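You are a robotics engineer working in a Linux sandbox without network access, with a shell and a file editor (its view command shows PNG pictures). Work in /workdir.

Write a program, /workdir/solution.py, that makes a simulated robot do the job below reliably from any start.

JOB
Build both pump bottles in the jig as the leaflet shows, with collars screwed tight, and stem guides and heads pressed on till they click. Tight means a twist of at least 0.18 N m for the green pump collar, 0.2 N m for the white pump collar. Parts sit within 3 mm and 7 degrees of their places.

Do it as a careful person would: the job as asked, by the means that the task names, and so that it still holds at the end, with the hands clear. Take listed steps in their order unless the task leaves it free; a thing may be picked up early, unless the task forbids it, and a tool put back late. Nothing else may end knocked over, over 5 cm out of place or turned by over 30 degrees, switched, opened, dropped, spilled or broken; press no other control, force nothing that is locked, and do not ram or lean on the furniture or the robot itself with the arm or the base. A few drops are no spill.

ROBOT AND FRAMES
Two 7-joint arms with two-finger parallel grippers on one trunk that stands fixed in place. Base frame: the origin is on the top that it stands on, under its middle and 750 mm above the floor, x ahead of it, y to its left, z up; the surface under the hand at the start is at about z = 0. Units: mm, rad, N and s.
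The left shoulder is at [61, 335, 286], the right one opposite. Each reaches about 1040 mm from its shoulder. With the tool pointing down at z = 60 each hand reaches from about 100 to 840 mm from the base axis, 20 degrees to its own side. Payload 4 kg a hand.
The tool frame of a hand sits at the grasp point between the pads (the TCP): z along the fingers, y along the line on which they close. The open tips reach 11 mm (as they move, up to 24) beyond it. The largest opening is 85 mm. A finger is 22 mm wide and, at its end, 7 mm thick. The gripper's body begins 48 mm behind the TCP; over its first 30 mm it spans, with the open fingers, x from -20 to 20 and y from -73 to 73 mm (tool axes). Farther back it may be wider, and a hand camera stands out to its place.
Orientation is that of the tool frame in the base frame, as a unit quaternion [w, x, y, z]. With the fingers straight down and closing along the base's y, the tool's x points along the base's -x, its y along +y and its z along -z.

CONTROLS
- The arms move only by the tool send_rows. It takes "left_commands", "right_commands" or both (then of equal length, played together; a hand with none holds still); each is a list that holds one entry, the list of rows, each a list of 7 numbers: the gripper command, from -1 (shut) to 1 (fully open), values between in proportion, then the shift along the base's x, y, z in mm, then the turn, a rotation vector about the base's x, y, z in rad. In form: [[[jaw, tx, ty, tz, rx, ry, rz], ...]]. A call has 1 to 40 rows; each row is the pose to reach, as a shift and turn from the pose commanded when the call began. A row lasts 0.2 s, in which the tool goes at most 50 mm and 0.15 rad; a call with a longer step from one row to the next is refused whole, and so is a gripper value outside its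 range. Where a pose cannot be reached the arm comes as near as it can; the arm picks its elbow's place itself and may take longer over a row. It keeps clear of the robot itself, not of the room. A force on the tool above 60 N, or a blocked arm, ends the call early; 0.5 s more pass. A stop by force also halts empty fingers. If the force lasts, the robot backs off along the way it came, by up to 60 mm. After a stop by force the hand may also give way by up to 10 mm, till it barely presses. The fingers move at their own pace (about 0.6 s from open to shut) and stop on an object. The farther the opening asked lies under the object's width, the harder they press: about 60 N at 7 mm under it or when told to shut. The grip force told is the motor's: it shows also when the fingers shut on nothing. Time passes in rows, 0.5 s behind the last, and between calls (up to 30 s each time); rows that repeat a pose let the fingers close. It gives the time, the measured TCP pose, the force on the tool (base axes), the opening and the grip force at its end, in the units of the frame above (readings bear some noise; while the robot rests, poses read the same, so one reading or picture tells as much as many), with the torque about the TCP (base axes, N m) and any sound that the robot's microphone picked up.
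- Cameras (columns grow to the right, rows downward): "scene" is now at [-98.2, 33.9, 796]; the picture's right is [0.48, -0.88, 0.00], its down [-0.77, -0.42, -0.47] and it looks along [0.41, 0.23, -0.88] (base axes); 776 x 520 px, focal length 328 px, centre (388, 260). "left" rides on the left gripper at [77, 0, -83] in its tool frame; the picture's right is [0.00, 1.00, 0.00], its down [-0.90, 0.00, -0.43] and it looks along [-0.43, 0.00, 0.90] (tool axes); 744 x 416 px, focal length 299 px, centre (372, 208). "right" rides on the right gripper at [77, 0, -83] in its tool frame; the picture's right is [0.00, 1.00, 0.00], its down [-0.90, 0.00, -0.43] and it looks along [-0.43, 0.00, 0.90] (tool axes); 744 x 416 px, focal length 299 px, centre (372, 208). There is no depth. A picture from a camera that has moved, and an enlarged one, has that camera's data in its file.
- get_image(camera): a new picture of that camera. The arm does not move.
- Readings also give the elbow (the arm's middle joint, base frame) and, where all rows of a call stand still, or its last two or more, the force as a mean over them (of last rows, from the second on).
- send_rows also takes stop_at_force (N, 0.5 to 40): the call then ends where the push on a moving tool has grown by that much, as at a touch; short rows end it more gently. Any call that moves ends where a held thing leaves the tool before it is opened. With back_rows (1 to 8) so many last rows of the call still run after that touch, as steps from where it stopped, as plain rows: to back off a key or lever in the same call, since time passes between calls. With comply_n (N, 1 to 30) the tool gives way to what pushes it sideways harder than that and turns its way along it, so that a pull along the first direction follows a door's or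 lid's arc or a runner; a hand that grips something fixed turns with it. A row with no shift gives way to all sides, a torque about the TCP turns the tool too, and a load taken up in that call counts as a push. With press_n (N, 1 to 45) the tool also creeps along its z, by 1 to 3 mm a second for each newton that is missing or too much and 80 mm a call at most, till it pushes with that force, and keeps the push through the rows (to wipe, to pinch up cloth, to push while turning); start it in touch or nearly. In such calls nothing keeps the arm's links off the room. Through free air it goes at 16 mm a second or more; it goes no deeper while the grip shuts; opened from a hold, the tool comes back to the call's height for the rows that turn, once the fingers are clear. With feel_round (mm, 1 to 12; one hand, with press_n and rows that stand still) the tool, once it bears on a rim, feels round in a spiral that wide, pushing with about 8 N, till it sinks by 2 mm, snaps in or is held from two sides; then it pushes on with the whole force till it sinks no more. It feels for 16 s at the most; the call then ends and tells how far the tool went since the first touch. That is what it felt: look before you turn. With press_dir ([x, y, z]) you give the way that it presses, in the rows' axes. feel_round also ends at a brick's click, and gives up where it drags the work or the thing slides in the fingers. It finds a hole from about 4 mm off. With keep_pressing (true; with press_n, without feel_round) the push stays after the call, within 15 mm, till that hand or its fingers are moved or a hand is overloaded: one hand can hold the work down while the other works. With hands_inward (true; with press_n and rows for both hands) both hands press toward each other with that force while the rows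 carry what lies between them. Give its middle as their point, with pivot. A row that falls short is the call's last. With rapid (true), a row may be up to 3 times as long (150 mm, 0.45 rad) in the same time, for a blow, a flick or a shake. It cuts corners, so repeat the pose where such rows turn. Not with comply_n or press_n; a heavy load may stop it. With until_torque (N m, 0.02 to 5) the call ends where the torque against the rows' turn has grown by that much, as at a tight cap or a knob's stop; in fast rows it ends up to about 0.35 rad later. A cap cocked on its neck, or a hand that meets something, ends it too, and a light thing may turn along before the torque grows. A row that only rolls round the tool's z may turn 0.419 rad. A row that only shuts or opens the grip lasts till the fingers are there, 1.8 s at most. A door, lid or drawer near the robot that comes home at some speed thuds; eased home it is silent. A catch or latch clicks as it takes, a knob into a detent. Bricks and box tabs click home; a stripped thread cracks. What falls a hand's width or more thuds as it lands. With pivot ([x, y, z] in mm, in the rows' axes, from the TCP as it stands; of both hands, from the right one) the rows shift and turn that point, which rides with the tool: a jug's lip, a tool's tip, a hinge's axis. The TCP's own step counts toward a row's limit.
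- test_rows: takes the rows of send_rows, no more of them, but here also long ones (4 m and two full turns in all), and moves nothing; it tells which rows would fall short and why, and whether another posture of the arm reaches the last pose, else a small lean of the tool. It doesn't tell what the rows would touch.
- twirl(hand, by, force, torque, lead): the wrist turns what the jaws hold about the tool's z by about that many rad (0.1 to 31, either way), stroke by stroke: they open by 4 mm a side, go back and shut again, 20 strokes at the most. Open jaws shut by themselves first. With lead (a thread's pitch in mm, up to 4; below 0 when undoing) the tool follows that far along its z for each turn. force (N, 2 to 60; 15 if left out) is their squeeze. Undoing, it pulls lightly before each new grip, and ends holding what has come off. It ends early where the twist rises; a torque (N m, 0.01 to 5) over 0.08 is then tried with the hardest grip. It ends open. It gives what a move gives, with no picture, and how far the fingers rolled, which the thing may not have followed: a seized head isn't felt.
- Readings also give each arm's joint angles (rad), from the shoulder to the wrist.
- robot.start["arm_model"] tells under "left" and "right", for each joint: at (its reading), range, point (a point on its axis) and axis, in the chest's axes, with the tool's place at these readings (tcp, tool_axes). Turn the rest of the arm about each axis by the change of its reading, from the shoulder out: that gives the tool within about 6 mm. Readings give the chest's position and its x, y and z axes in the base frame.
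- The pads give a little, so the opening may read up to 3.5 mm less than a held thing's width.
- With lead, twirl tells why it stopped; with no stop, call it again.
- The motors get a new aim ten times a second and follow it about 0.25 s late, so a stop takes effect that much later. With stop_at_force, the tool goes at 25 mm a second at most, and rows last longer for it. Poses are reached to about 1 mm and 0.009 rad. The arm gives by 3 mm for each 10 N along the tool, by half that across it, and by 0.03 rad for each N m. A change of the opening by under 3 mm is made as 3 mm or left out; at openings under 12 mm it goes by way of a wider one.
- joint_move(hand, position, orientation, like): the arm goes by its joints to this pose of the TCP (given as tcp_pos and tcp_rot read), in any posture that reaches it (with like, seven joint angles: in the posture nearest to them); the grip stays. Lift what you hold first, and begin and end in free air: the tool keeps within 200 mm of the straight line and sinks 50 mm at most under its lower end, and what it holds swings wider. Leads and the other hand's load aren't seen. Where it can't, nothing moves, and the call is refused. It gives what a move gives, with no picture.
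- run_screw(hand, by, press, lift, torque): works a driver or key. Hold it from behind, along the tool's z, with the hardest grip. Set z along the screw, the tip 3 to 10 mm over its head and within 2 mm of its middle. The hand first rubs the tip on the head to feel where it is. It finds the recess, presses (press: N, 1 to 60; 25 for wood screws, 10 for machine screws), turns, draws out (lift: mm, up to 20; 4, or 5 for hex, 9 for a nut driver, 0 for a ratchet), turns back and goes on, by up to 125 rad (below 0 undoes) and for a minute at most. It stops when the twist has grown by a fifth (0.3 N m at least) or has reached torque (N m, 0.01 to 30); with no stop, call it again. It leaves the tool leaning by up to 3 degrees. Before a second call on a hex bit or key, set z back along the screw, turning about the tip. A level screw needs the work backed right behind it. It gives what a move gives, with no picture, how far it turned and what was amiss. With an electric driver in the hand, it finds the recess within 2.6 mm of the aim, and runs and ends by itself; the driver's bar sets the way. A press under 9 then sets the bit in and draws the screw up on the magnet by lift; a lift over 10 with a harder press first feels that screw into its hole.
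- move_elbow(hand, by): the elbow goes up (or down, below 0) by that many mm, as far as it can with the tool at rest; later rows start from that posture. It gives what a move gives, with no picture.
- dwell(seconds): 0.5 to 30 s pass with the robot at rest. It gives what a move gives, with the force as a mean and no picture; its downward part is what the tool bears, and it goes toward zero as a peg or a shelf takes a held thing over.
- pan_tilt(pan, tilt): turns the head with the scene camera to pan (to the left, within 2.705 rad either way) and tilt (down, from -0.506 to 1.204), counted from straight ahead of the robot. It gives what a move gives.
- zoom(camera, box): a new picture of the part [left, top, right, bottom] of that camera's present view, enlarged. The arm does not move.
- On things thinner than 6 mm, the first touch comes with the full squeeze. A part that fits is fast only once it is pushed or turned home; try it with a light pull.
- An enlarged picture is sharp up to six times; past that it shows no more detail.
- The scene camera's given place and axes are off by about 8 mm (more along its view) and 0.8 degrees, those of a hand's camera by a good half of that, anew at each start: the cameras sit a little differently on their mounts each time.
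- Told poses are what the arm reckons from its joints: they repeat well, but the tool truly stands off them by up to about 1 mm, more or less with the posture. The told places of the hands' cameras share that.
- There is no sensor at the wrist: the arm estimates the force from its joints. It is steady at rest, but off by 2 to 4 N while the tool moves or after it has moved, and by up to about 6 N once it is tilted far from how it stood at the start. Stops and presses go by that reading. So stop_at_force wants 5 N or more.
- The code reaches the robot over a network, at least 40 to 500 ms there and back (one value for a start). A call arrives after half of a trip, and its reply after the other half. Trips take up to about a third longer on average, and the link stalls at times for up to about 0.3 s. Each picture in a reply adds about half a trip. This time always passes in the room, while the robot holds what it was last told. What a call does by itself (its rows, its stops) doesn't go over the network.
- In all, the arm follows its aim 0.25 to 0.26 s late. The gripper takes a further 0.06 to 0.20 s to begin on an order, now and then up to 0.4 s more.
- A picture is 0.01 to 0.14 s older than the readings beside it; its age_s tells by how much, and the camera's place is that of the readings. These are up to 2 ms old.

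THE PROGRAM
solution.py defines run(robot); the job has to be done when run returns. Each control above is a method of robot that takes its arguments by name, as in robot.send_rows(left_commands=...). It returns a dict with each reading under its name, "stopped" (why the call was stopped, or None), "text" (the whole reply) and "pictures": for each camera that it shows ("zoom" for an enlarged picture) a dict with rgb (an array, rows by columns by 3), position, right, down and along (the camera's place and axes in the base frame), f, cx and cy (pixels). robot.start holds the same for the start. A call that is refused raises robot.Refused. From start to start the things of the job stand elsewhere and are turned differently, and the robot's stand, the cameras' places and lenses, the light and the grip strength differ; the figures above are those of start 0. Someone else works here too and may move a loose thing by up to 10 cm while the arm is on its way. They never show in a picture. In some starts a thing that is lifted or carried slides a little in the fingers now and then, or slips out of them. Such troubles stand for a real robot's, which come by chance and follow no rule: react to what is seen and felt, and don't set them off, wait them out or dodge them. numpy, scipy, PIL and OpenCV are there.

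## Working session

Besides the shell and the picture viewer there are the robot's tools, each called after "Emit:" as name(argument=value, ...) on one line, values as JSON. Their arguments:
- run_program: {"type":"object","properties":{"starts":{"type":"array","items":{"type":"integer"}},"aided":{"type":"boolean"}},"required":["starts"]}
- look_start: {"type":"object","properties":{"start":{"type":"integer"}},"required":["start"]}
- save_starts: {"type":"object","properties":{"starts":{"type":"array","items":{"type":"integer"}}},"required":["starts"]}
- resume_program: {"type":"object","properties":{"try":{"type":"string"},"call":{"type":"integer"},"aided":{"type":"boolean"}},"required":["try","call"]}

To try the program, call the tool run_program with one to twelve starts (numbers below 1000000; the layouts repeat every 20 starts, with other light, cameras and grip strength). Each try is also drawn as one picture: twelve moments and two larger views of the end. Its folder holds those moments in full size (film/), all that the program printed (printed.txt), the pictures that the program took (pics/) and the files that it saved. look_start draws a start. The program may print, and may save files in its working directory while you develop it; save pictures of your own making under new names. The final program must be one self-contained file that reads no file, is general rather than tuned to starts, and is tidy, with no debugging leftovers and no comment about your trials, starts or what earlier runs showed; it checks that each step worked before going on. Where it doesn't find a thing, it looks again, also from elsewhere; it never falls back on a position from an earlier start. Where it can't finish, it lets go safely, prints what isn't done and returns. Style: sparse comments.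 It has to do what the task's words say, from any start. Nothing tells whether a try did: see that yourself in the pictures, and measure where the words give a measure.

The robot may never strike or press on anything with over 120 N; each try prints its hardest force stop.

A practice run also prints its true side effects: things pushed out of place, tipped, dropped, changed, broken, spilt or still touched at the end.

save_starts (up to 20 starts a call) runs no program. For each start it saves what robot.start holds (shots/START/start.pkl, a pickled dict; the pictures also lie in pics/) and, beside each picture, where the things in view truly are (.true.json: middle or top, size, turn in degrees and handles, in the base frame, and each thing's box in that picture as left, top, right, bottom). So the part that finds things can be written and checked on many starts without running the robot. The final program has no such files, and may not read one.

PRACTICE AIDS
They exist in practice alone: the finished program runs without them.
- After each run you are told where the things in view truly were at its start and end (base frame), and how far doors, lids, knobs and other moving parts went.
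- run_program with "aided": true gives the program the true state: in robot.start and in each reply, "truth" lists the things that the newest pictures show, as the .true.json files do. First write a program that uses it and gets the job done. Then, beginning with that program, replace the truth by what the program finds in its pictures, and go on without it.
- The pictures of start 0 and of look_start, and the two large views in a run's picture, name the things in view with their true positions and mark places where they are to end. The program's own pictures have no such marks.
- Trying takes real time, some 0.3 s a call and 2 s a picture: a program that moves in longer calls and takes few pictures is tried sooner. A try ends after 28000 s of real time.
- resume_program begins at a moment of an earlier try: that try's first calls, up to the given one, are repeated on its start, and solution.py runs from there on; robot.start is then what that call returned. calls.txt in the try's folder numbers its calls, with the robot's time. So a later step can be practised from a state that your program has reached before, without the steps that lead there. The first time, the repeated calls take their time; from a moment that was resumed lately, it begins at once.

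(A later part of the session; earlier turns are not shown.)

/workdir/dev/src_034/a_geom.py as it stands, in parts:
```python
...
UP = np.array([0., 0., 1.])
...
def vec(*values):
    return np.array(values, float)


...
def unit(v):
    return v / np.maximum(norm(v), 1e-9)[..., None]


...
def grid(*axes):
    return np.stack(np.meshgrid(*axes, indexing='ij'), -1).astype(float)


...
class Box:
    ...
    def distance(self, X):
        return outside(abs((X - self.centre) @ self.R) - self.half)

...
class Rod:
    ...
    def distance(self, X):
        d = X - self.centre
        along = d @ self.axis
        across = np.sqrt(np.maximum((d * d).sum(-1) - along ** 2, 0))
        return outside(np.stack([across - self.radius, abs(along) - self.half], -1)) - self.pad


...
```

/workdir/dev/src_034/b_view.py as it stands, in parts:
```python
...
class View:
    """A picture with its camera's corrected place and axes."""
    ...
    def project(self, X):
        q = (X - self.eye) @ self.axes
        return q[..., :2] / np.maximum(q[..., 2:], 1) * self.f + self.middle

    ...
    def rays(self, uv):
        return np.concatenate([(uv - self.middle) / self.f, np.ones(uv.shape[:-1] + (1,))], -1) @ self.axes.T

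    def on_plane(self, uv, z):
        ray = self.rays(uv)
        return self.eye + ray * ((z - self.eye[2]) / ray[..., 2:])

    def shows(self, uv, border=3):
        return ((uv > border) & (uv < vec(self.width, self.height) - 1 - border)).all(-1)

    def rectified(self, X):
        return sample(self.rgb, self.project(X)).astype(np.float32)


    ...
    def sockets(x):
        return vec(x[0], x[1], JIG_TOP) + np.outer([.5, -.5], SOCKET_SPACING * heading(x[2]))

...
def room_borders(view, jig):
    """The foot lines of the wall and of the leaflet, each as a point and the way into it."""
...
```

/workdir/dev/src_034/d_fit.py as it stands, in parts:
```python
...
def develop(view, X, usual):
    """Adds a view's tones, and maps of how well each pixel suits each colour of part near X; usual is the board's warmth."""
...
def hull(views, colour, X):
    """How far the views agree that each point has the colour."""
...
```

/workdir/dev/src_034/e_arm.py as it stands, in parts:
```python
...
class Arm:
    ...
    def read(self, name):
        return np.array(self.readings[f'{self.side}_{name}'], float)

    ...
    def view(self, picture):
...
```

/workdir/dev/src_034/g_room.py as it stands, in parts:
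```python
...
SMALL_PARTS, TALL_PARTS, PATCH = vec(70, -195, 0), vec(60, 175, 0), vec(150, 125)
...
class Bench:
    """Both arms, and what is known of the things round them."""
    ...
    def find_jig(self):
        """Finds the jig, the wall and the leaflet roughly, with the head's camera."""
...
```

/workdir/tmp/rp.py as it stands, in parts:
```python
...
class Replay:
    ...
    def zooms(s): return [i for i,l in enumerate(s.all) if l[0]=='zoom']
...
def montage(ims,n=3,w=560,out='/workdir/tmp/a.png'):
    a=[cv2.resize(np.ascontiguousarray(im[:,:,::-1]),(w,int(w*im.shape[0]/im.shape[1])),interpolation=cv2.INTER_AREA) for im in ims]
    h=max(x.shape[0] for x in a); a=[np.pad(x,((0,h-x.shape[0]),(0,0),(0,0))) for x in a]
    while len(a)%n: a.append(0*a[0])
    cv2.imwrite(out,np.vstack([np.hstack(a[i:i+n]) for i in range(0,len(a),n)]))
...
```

View /workdir/tmp/a.png

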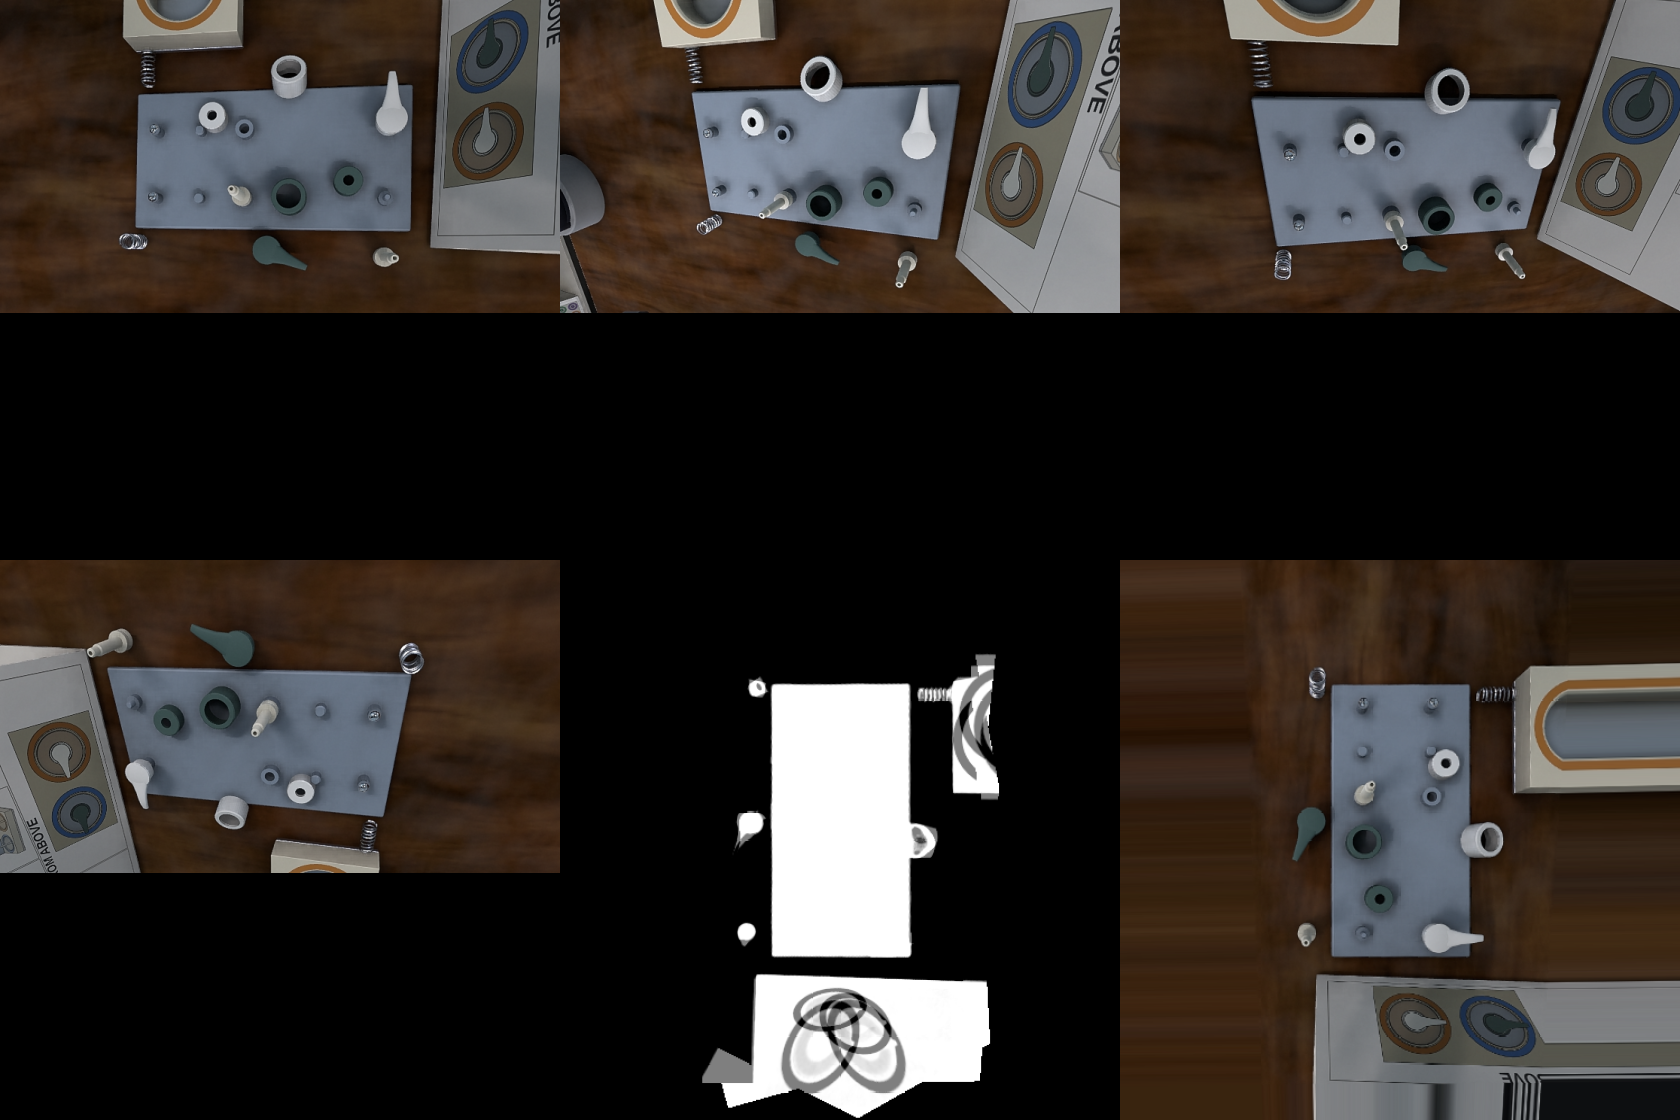

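```bash
cd /workdir && python3 - <<'E'
import json,glob
t=json.load(open(sorted(glob.glob('shots/2/pics/*scene.true.json'))[0]))
for x in (t if isinstance(t,list) else t.get('things',t)): print(str(x)[:260])
E
cat tmp/sim.py | head -80; ls tmp | head -150 | tr '\n' ' '
```

```text
{'name': 'empty blue bottle', 'centre': [233.0, 429.0, 67.0], 'size': [58.0, 58.0, 122.0], 'yaw': -110.0, 'tilt': 0, 'foot_top_z': [6.0, 128.0], 'box': [345, 238, 371, 279]}
{'name': 'pump chamber', 'centre': [427.0, 471.0, 78.0], 'size': [24.0, 24.0, 126.0], 'yaw': -11.0, 'tilt': 0, 'foot_top_z': [15.0, 141.0], 'box': [392, 179, 402, 216]}
{'name': 'valve ball', 'centre': [252.0, 85.0, 17.0], 'size': [9.0, 9.0, 9.0], 'yaw': 0.0, 'tilt': 0, 'foot_top_z': [13.0, 22.0]}
{'name': 'pump spring', 'centre': [240.0, 145.0, 7.0], 'size': [14.0, 13.0, 30.0], 'yaw': 0.0, 'tilt': 90, 'foot_top_z': [-2.0, 15.0], 'box': [446, 331, 460, 344]}
{'name': 'pump piston', 'centre': [451.0, -24.0, 27.0], 'size': [16.0, 16.0, 54.0], 'yaw': -95.0, 'tilt': 0, 'foot_top_z': [0.0, 54.0], 'box': [561, 307, 574, 320]}
{'name': 'empty brown bottle', 'centre': [376.0, 510.0, 67.0], 'size': [58.0, 58.0, 122.0], 'yaw': 167.0, 'tilt': 0, 'foot_top_z': [6.0, 128.0], 'box': [361, 187, 384, 228]}
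{'name': 'pump chamber', 'centre': [414.0, 403.0, 78.0], 'size': [24.0, 24.0, 126.0], 'yaw': -11.0, 'tilt': 0, 'foot_top_z': [15.0, 141.0], 'box': [410, 195, 420, 231]}
{'name': 'valve ball', 'centre': [252.0, 25.0, 17.0], 'size': [9.0, 9.0, 9.0], 'yaw': 0.0, 'tilt': 0, 'foot_top_z': [13.0, 22.0]}
{'name': 'pump spring', 'centre': [234.0, -15.0, 15.0], 'size': [14.0, 13.0, 30.0], 'yaw': -153.0, 'tilt': 0, 'foot_top_z': [0.0, 30.0], 'box': [510, 380, 520, 390]}
{'name': 'pump piston', 'centre': [332.0, 25.0, 35.0], 'size': [16.0, 16.0, 54.0], 'yaw': 0.0, 'tilt': 0, 'foot_top_z': [8.0, 62.0], 'box': [518, 330, 529, 343]}
{'name': 'green pump collar', 'centre': [372.0, 25.0, 15.0], 'size': [29.0, 29.0, 18.0], 'yaw': 0.0, 'tilt': 0, 'foot_top_z': [6.0, 25.0], 'box': [522, 319, 538, 334]}
{'name': 'green stem guide', 'centre': [421.0, 39.0, 12.0], 'size': [24.0, 24.0, 12.0], 'yaw': -15.0, 'tilt': 0, 'foot_top_z': [6.0, 18.0], 'box': [529, 303, 541, 315]}
{'name': 'green spout head', 'centre': [365.0, -25.0, 11.0], 'size': [49.0, 24.0, 22.0], 'yaw': 157.0, 'tilt': 0, 'foot_top_z': [0.0, 22.0], 'box': [539, 336, 558, 351]}
{'name': 'white pump collar', 'centre': [370.0, 129.0, 14.0], 'size': [29.0, 29.0, 18.0], 'yaw': -23.0, 'tilt': 19, 'foot_top_z': [-2.0, 29.0], 'box': [484, 294, 497, 308]}
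{'name': 'white stem guide', 'centre': [304.0, 96.0, 12.0], 'size': [24.0, 24.0, 12.0], 'yaw': 142.0, 'tilt': 0, 'foot_top_z': [6.0, 18.0], 'box': [481, 324, 493, 335]}
{'name': 'white spout head', 'centre': [452.0, 97.0, 23.0], 'size': [49.0, 24.0, 22.0], 'yaw': -90.0, 'tilt': 0, 'foot_top_z': [12.0, 34.0], 'box': [512, 276, 531, 291]}
"""kinematic dry run of dev/s1 on the saved starts (no pictures)"""
from tmp.rp import *
import tmp.rp as m
class Dry:
    class Refused(Exception): pass
    def __init__(s,i):
        s.start=pickle.load(open(f'shots/{i}/start.pkl','rb')); s.log=[]; s.t=0; s.n=0; s.s=dict(s.start)
    def joint_move(s,hand,position,orientation,like):
        u=vec(*like)*JOINT_SIGNS[hand]; s.t+=1+2*abs(vec(*like)-s.s[hand+'_joint angles']).max(); s.n+=1
        r={hand+'_tcp_pos':position,hand+'_tcp_rot':orientation,hand+'_joint angles':like,hand+'_elbow':forward(hand,u)[2],'stopped':None}; s.s.update(r); return r
if __name__=='__main__':
  m.note=lambda *a:None
  for i in range(20):
    r=Dry(i); b=Bench(r); b.find_jig(); o=[]
    try:
      for arm,c,d in ((b.right,vec(50,-195,15),290),(b.left,vec(50,185,80),330)):
        b.make_way(arm); roll=np.pi/2 if arm is b.left else -np.pi/2
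        for way,shift in ((1,-115),(1,55),(-1,55),(-1,-115)):
            arm.vantage(b.jig+vec(0,shift,32),235,UP,[way*roll],b.solids(arm)); C=arm.R@arm.mount; o.append('%d/%d'%(np.degrees(np.arctan2(C[1,0],C[0,0])),np.degrees(lean(-C[:,2]))))
        o.append('|')
        for az in np.radians([-45,45,135,-135]):
            arm.vantage(b.jig+c,d,unit(UP+.55*heading(az)),[0,np.pi],b.solids(arm)); e=arm.p+arm.R@CAMERA_PLACE-b.jig-c; o.append('(%d,%d)'%tuple(e[:2]))
    except Trouble as e: o.append(str(e))
    print(i,r.n,int(r.t),' '.join(o))
a.png a_bottle.png a_head.png a_piston.png all.txt b.png b1.py b10.py b11.py b2.py b20.py b3.py b4.py b5.py b6.py b7.py b8.pkl b8.py b9.py bl.py bl2.py c.png c1.py cache.py cal.pkl cal.py col.py d2.sh d5.py det.py det2.py dl.sh dr.sh dr.txt dry.py dry2.py dt.py dump.py e1.py e2.py e33.py e34.py e35.py e36.py h1.py ih.py k1.py k2.py k3.py k4.py k5.py k6.py k6_0.pkl k6_1.pkl k7.py k8.py k9.py m.py mont.py mv.py o.sh o1.txt o2.txt p1.py p2.py p3.py p4.py pk.py pk2.py pk3.py prof.py rect.py rp.py sc0.png sc1.png sc2.png sc3.png sc4.png scene100.pkl scene105.pkl scene106.pkl scene111.pkl scene117.pkl scene121.pkl scene128.pkl scene132.pkl scene143.pkl scene15.pkl scene150.pkl scene19.pkl scene216.pkl scene217.pkl scene218.pkl scene219.pkl scene229.pkl scene235.pkl scene9.pkl shape.py sim.py sv.py sv.sh sv2.py sv3.py t.py t1.py t2.py t3.py t4.py t5.py t6.py t7.py t8.py tb.sh tk.py tr.py ts.py ts1.txt ts2.txt tw.py v1.py w1.py w1_0.pkl w1_1.pkl w2.py 
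```

```bash
cd /workdir && ls runs | tr '\n' ' ' | tail -c 1500; cat > tmp/b21.py <<'E'
from tmp.rp import *
import tmp.rp as m
from tmp.sim import Dry
m.note=lambda *a:None
ims=[]
for run in sys.argv[1:]:
    run=os.path.basename(run)
    r=Replay(run); z=r.zooms(); r.view(z[0]); s=int(run.split('start')[1])
    d=Dry(s%20); d.start=r.start; d.s=dict(r.start); j=Bench(d); j.find_jig()
    v=View(r.start['pictures']['scene'])
    span=np.arange(-500,500,2.5)
    X=grid(420+span[80:-80],j.jig[1]-100+span,[0])[:,:,0]
    im=np.uint8(v.rectified(X))
    for name,c in (('leaflet',(255,0,0)),('clutter',(0,255,0)),('wall',(0,0,255))):
        dd=j.fittings[name][0].distance(X); im[abs(dd)<1.5]=c
    cv2.putText(im,str(s),(5,22),0,.7,(255,255,0),2); ims.append(im)
montage(ims,4,400)
E
python3 -m tmp.b21 runs/034_start4* runs/030_start31[2-9]
```

```text
tart15 020_start19 020_start9 021_start19 021_start39 021_start59 022_start0 022_start10 022_start5 023_start100 023_start105 023_start106 023_start111 023_start117 023_start121 023_start128 023_start132 023_start143 023_start150 024_start100 024_start106 024_start121 024_start15 024_start19 024_start9 025_start200 025_start201 025_start203 025_start205 025_start206 025_start208 025_start209 025_start210 025_start211 025_start212 025_start213 025_start215 026_start205 027_start209 028_start200 028_start201 028_start202 028_start203 028_start204 028_start206 028_start207 028_start208 028_start210 028_start211 028_start213 028_start214 029_start216 029_start217 029_start218 029_start219 029_start229 029_start235 030_start305 030_start306 030_start308 030_start309 030_start312 030_start313 030_start314 030_start315 030_start316 030_start317 030_start318 030_start319 031_start240 031_start241 031_start243 031_start244 031_start245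 031_start247 031_start249 031_start251 031_start252 031_start255 031_start257 031_start259 032_start260 032_start261 032_start262 032_start263 032_start264 032_start265 032_start266 032_start267 032_start268 032_start269 032_start270 032_start271 033_start265 033_start267 033_start270 033_start271 033_start272 033_start273 033_start274 033_start275 033_start276 033_start277 033_start278 033_start279 034_start400 034_start401 034_start402 034_start403 034_start404 034_start405 034_start406 034_start407 034_start408 034_start409 034_start410 034_start411 
```

View /workdir/tmp/a.png

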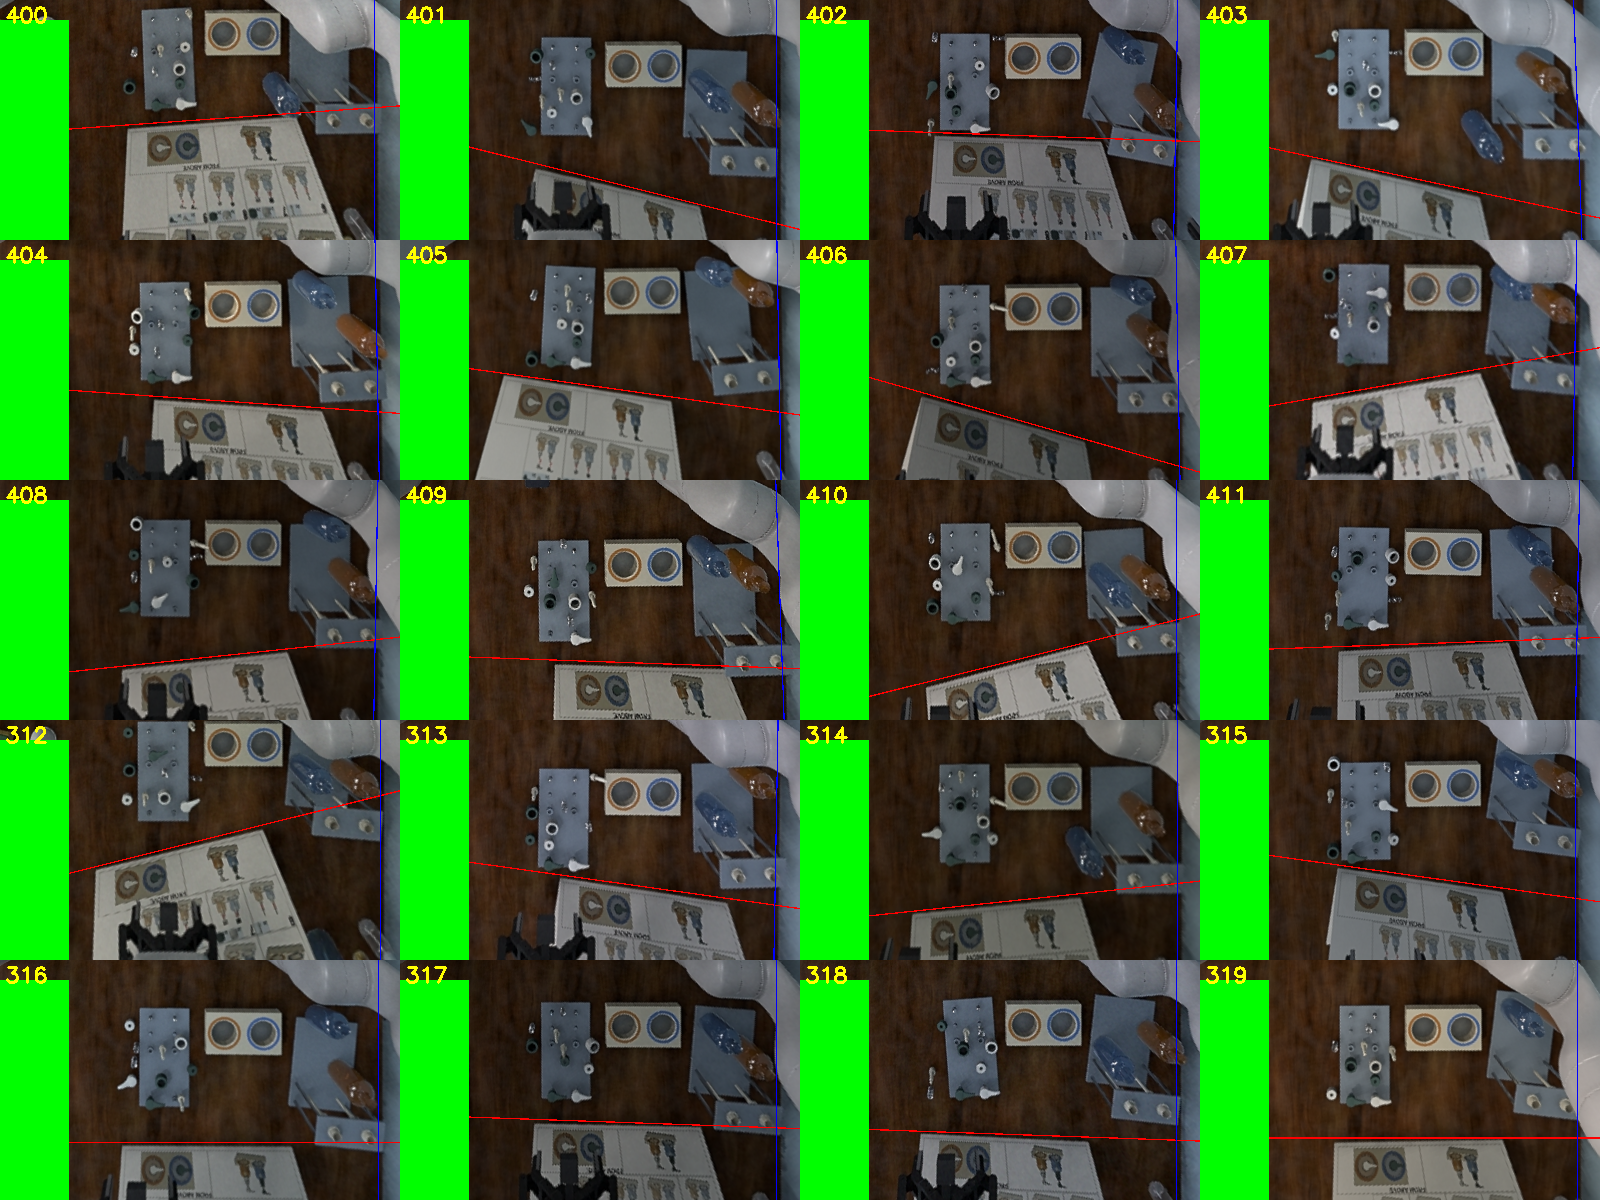

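```bash
cd /workdir && cat > tmp/b22.py <<'E'
from tmp.rp import *
import tmp.rp as m
from tmp.sim import Dry
m.note=lambda *a:None
ims=[]
for s in range(20):
    d=Dry(s); j=Bench(d); j.find_jig()
    v=View(d.start['pictures']['scene'])
    X=grid(np.arange(-100,800,3.),j.jig[1]+np.arange(-1000,-150,3.),[0])[:,:,0]
    im=np.uint8(np.clip(v.rectified(X)*1.5,0,255))*v.shows(v.project(X))[...,None]
    for name,c in (('leaflet',(255,0,0)),('clutter',(0,255,0))):
        dd=j.fittings[name][0].distance(X+UP*20); im[abs(dd)<1.5]=c
    im=np.ascontiguousarray(np.uint8(im)); cv2.putText(im,str(s),(5,22),0,.7,(255,255,0),2); ims.append(im)
montage(ims,5,320)
E
python3 -m tmp.b22
```

```text
(no output)
```

View /workdir/tmp/a.png

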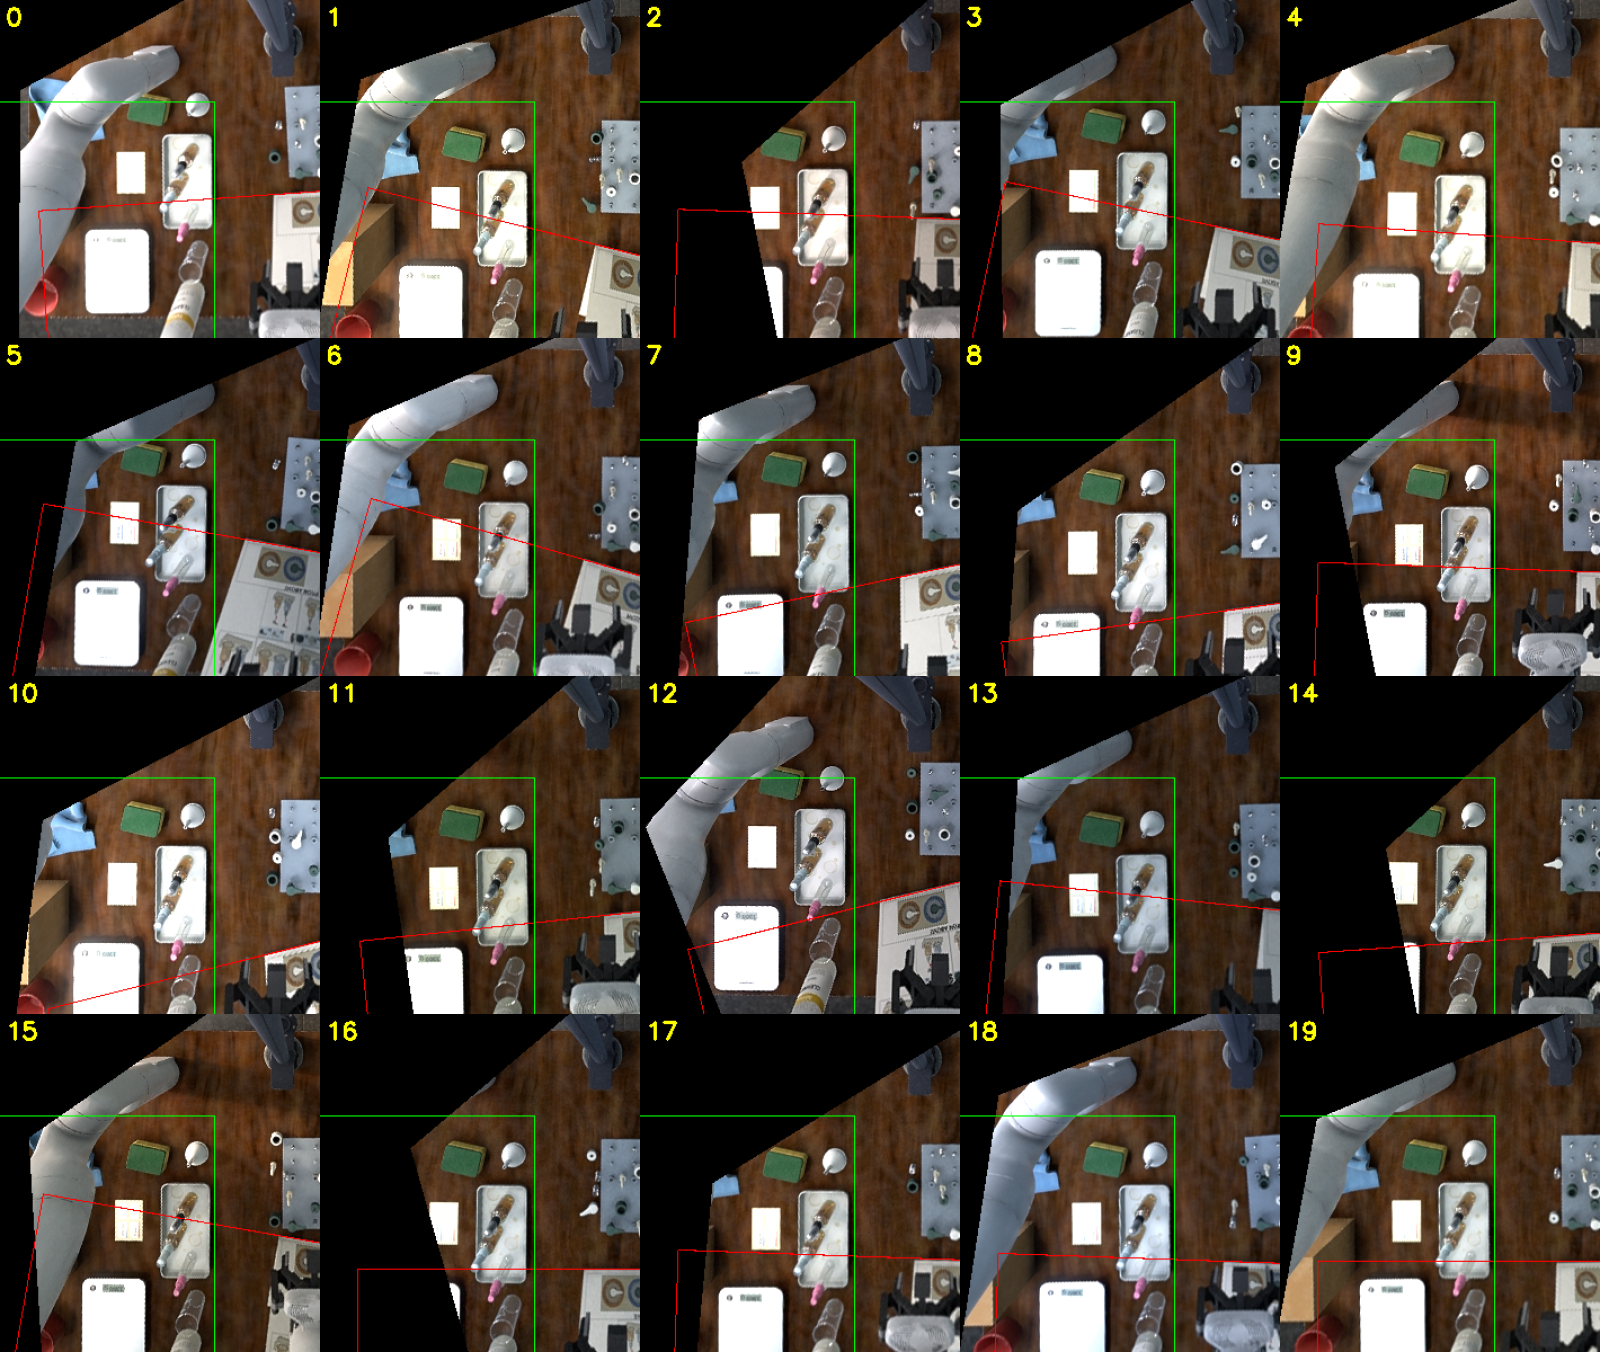

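```bash
cd /workdir && tail -42 runs/034_start409/out.txt | cut -c1-200; python3 - <<'E'
from tmp.rp import *
r=Replay('034_start402'); ims=[]
for i in (192,194,196,198):
    v=r.view(i); print(v.eye, v.axes[:,2]); ims.append(np.uint8(np.clip(v.rgb*1.3,0,255)))
print(r.sockets)
montage(ims,2,744)
E
```

```text
[501 1035s]    sight [-0.3 -1.1  0. ] 0.81 [277.32 203.03] [140]
[504 1045s]    felt [0. 0.] [ 0.22 -0.59] 135.1 [-1.3 -1.7  2. ]
[505 1047s]    press 10 [ 0.5 -0.2 -0.3] 134.8 [-1.5 -0.5  9.2]
[506 1050s]    TEXT send_rows ['heard: snap']
[506 1050s]    press 17 [-0.3 -0.5 -1.2] 133.9 [-2.5 -0.1 18.9]
[507 1052s]    press 3 [-0.5  0.7 -1.1] 134.0 [-2.2 -0.9  3.6]
[515 1063s] take green head left cost 3.3 slant 0.00 37.0 [326.8   40.69   5.99] [ 3.85  4.24 -0.    0.    0.   -0.1 ] 0.17
the green head is not where it was
[515 1063s] TROUBLE 
[527 1092s] board [351.95  60.94] 244.0 123.0 0.0
[527 1092s] warmth -0.292
[536 1120s] board [351.64  60.47] 244.0 123.0 0.0
[536 1120s] warmth -0.294
[536 1120s] found green head [347.49  47.04  27.99] [-0.  0. -1.] 0.8
[542 1138s] take green head right cost 5.5 slant 3.14 23.8 [347.71  46.83  27.98] [ 0.21 -0.21 -0.01  0.    0.   -0.  ] 0.96
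[545 1144s]    gap 10.8 40.0 [-0.42  0.02 28.62]
[547 1147s] hand over green head right 1.8 [349.97 -40.   370.  ] [-0.  1. -0.] [-0. -1. -0.] [ 0.    0.   38.47]
[548 1150s]    TEXT joint_move ['heard: thud', 'stopped (right hand): the held thing left the tool; the commanded pose is now the measured one']
the right arm was stopped on its way (stopped (right hand): the held thing left the tool; the commanded pose is now the measured one)
[548 1150s] TROUBLE 
[559 1177s] board [351.8  60.6] 244.0 123.0 0.0
[559 1177s] warmth -0.296
[559 1177s] found green head [ 394.27 -158.38   22.  ] [ 0.  0. -1.] 0.84
the green head cannot be gripped
[559 1177s] TROUBLE 
[570 1215s] found green head [ 394.81 -158.1    22.  ] [ 0.  0. -1.] 0.77
the green head cannot be gripped
[570 1215s] TROUBLE 
[581 1244s] found green head [ 394.89 -157.97   22.  ] [ 0.  0. -1.] 0.62
the green head cannot be gripped
[581 1244s] TROUBLE 
[592 1272s] found green head [ 266.96 -330.55   18.18] [0.05 0.65 0.75] 0.55
the green head cannot be gripped
[592 1272s] TROUBLE 
[604 1306s] board [  61.54 -329.36] 94.0 88.0 90.0
[604 1306s] found green head [ 292.41 -399.14   12.  ] [ 0. -0.  1.] 0.5
the green head cannot be gripped
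[604 1306s] TROUBLE 
Stopped: the green head will not go into the blue pump.
Not done on the blue bottle: head.
Not done on the brown bottle: head.
[607 1326s] cpu 245
[ 394.49 -142.44  417.54] [-0.13  0.01 -0.99]
[428.35 -14.66 417.31] [-0.22 -0.34 -0.91]
[262.42  84.66 388.43] [ 0.22 -0.59 -0.78]
[ 262.51 -207.87  387.8 ] [ 0.22  0.59 -0.78]
[[277.26 297.36  32.  ]
 [277.51 203.36  32.  ]]
```

View /workdir/tmp/a.png

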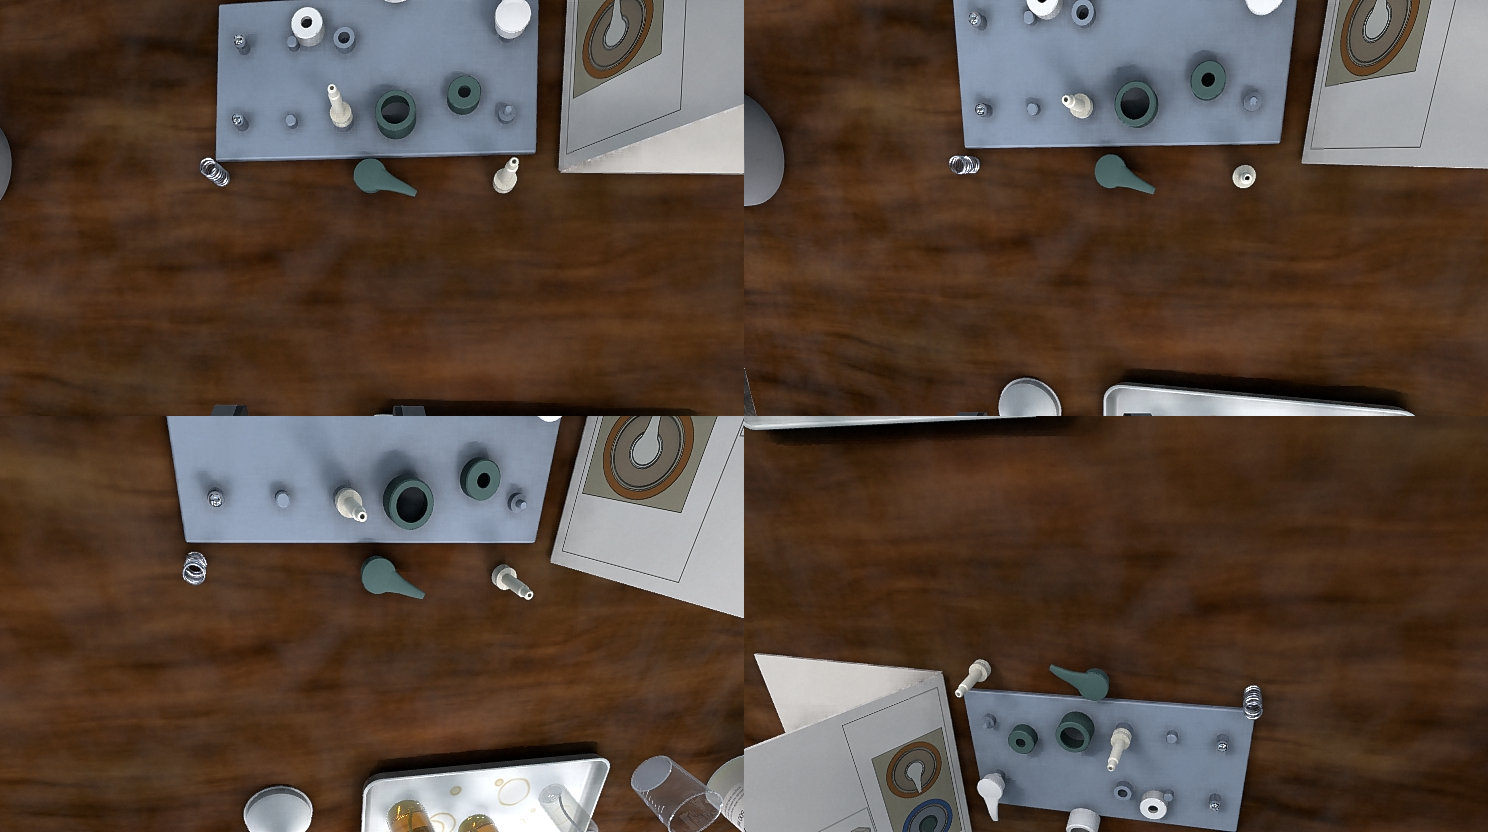

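```bash
cd /workdir && python3 - <<'E'
from tmp.rp import *
r=Replay('034_start409'); ims=[]
Z=[i for i in r.zooms() if 583<i<605]; print(Z, r.view(Z[0]) and r.sockets)
for i in Z[:4]:
    v=r.view(i); print(i,v.eye, v.axes[:,2]); im=np.uint8(np.clip(v.rgb*1.0,0,255)); ims.append(im)
montage(ims,2,744)
E
```

```text
[584, 586, 588, 591, 595, 597, 600, 603] [[277.65 296.97  32.  ]
 [277.62 202.97  32.  ]]
584 [ 441.55 -237.65  417.71] [-0.13 -0.01 -0.99]
586 [479.44 -11.78 387.55] [-0.22 -0.6  -0.77]
588 [310.66 -11.38 387.2 ] [ 0.21 -0.6  -0.77]
591 [ 348.72 -238.44  417.08] [ 0.12 -0.   -0.99]
```

View /workdir/tmp/a.png

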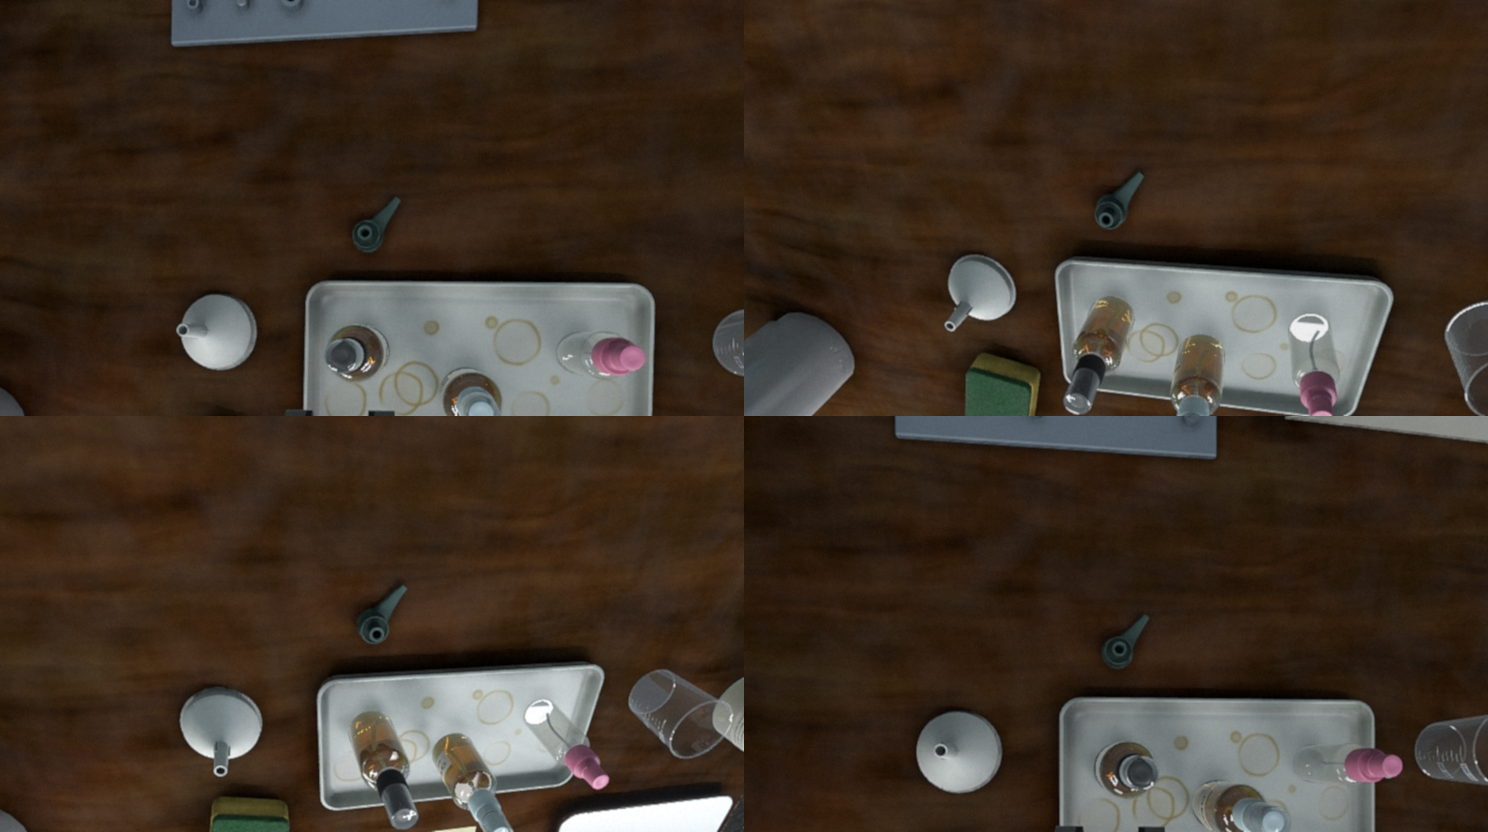

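```bash
cd /workdir && python3 - <<'E'
from tmp.rp import *
r=Replay('034_start409')
V=[r.view(i) for i in (584,586,588,591)]
off=[(0,0),(744,0),(0,416),(744,416)]
def tri(*P):
    A=np.zeros((3,3)); b=np.zeros(3)
    for v,o,p in zip(V,off,P):
        if p is None: continue
        d=unit(v.rays(vec(*p)-o)); M=np.eye(3)-np.outer(d,d); A+=M; b+=M@v.eye
    return np.linalg.solve(A,b)-vec(277.6,250,0)
print('funnel tip',tri((182,329),(949,326),(220,770),(940,750)))
print('black top',tri((342,355),(1076,403),(404,816),(1139,773)))
print('pink top',tri((632,357),None,(599,780),(1392,765)))
print('tray corner',tri((310,286),(1060,264),(322,682),(1064,703)))
print('tray corner2',tri((650,290),(1389,284),(601,668),(1371,707)))
print('beaker foot',V[2].on_plane(vec(655,690-416),0)-vec(277.6,250,0), V[3].on_plane(vec(1418-744,750-416),0)-vec(277.6,250,0))
print('funnel edge',V[3].on_plane(vec(960-744,711-416),0)-vec(277.6,250,0),V[3].on_plane(vec(917-744,751-416),0)-vec(277.6,250,0))
E
```

```text
funnel tip [  -2.66 -484.33   67.16]
black top [ 117.34 -497.81  122.64]
pink top [ 275.79 -494.86  109.15]
tray corner [  76.43 -448.67   14.11]
tray corner2 [ 320.48 -449.27   12.86]
beaker foot [ 395.4  -482.29    0.  ] [ 373.32 -484.39    0.  ]
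funnel edge [  -1.7  -454.23    0.  ] [ -33.15 -484.47    0.  ]
```

```bash
cd /workdir && cat > tmp/b23.py <<'E'
from tmp.rp import *
import tmp.rp as m
from tmp.sim import Dry
m.note=lambda *a:None
for run in sys.argv[1:]:
    run=os.path.basename(run)
    r=Replay(run); z=r.zooms(); r.view(z[0]); s=int(run.split('start')[1])
    d=Dry(s%20); d.start=r.start; d.s=dict(r.start); j=Bench(d); j.find_jig()
    shift=r.sockets.mean(0)*vec(1,1,0)-j.jig
    f=[int(x) for x in re.findall(r'\[(\d+) \d+s\] fit',open(r.dir+'/out.txt').read())][0]
    Z=[i for i in z if i>=f][:4]
    _,(_,p,n)=room_borders(View(r.start['pictures']['scene']),j.jig)
    V=[develop(r.view(i),j.jig+SMALL_PARTS,-.27) for i in Z]
    a=np.cross(UP,n); p0=p+a*((j.jig[1]-160-p[1])/a[1])
    t=np.arange(-20,80,1.); X=p0+t[:,None,None]*n+np.linspace(-30,30,7)[:,None]*a
    h=hull(V,'not wood',X).mean(1); k=np.flatnonzero((h[1:]>.6)&(h[:-1]<=.6))
    print(s,shift[:2],'edge at',t[k],'after shift',np.round(t[k]-shift@n))
E
python3 -m tmp.b23 runs/034_start4* runs/030_start31[2-9] runs/033_start27[2-9]
```

```text
400 [-13.91  17.32] edge at [-16.] after shift [-3.]
401 [8.18 1.41] edge at [12.] after shift [4.]
402 [27.38  1.36] edge at [33. 65.] after shift [ 6. 38.]
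403 [-11.92 -12.41] edge at [] after shift []
404 [  9.19 -14.11] edge at [11. 30. 49. 72.] after shift [ 1. 20. 39. 62.]
405 [ -9.03 -13.03] edge at [-10.] after shift [-3.]
406 [1.64 1.06] edge at [-2.] after shift [-3.]
407 [-1.01 18.95] edge at [5.] after shift [3.]
408 [12.09  1.16] edge at [20.] after shift [8.]
409 [-37.37 -13.03] edge at [-10.  -1.] after shift [27. 36.]
410 [ 6.03 -7.14] edge at [] after shift []
411 [-11.11  -0.93] edge at [-7. 35. 56.] after shift [ 4. 46. 67.]
312 [8.4  3.89] edge at [6.] after shift [-3.]
313 [-10.81  20.92] edge at [-14.] after shift [-0.]
314 [2.14 2.83] edge at [3.] after shift [1.]
315 [ 9.89 12.19] edge at [ 5. 17. 38. 51.] after shift [-3.  9. 30. 43.]
316 [-9.38 -8.74] edge at [-8.] after shift [1.]
317 [  6.46 -11.57] edge at [13.] after shift [6.]
318 [12.01 -1.39] edge at [12.] after shift [-0.]
319 [-0.85  1.31] edge at [2.] after shift [3.]
272 [-1.29  0.91] edge at [-7.] after shift [-6.]
273 [ 1.13 -3.76] edge at [0.] after shift [-2.]
274 [-7.81  3.67] edge at [-10.] after shift [-3.]
275 [1.05 0.  ] edge at [ 1. 32. 48.] after shift [-0. 31. 47.]
276 [-10.46  -9.9 ] edge at [-16.] after shift [-6.]
277 [ 4.82 -9.1 ] edge at [15. 74.] after shift [10. 69.]
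278 [8.72 3.  ] edge at [8.] after shift [-1.]
279 [ 9.96 -1.77] edge at [18.] after shift [8.]
```

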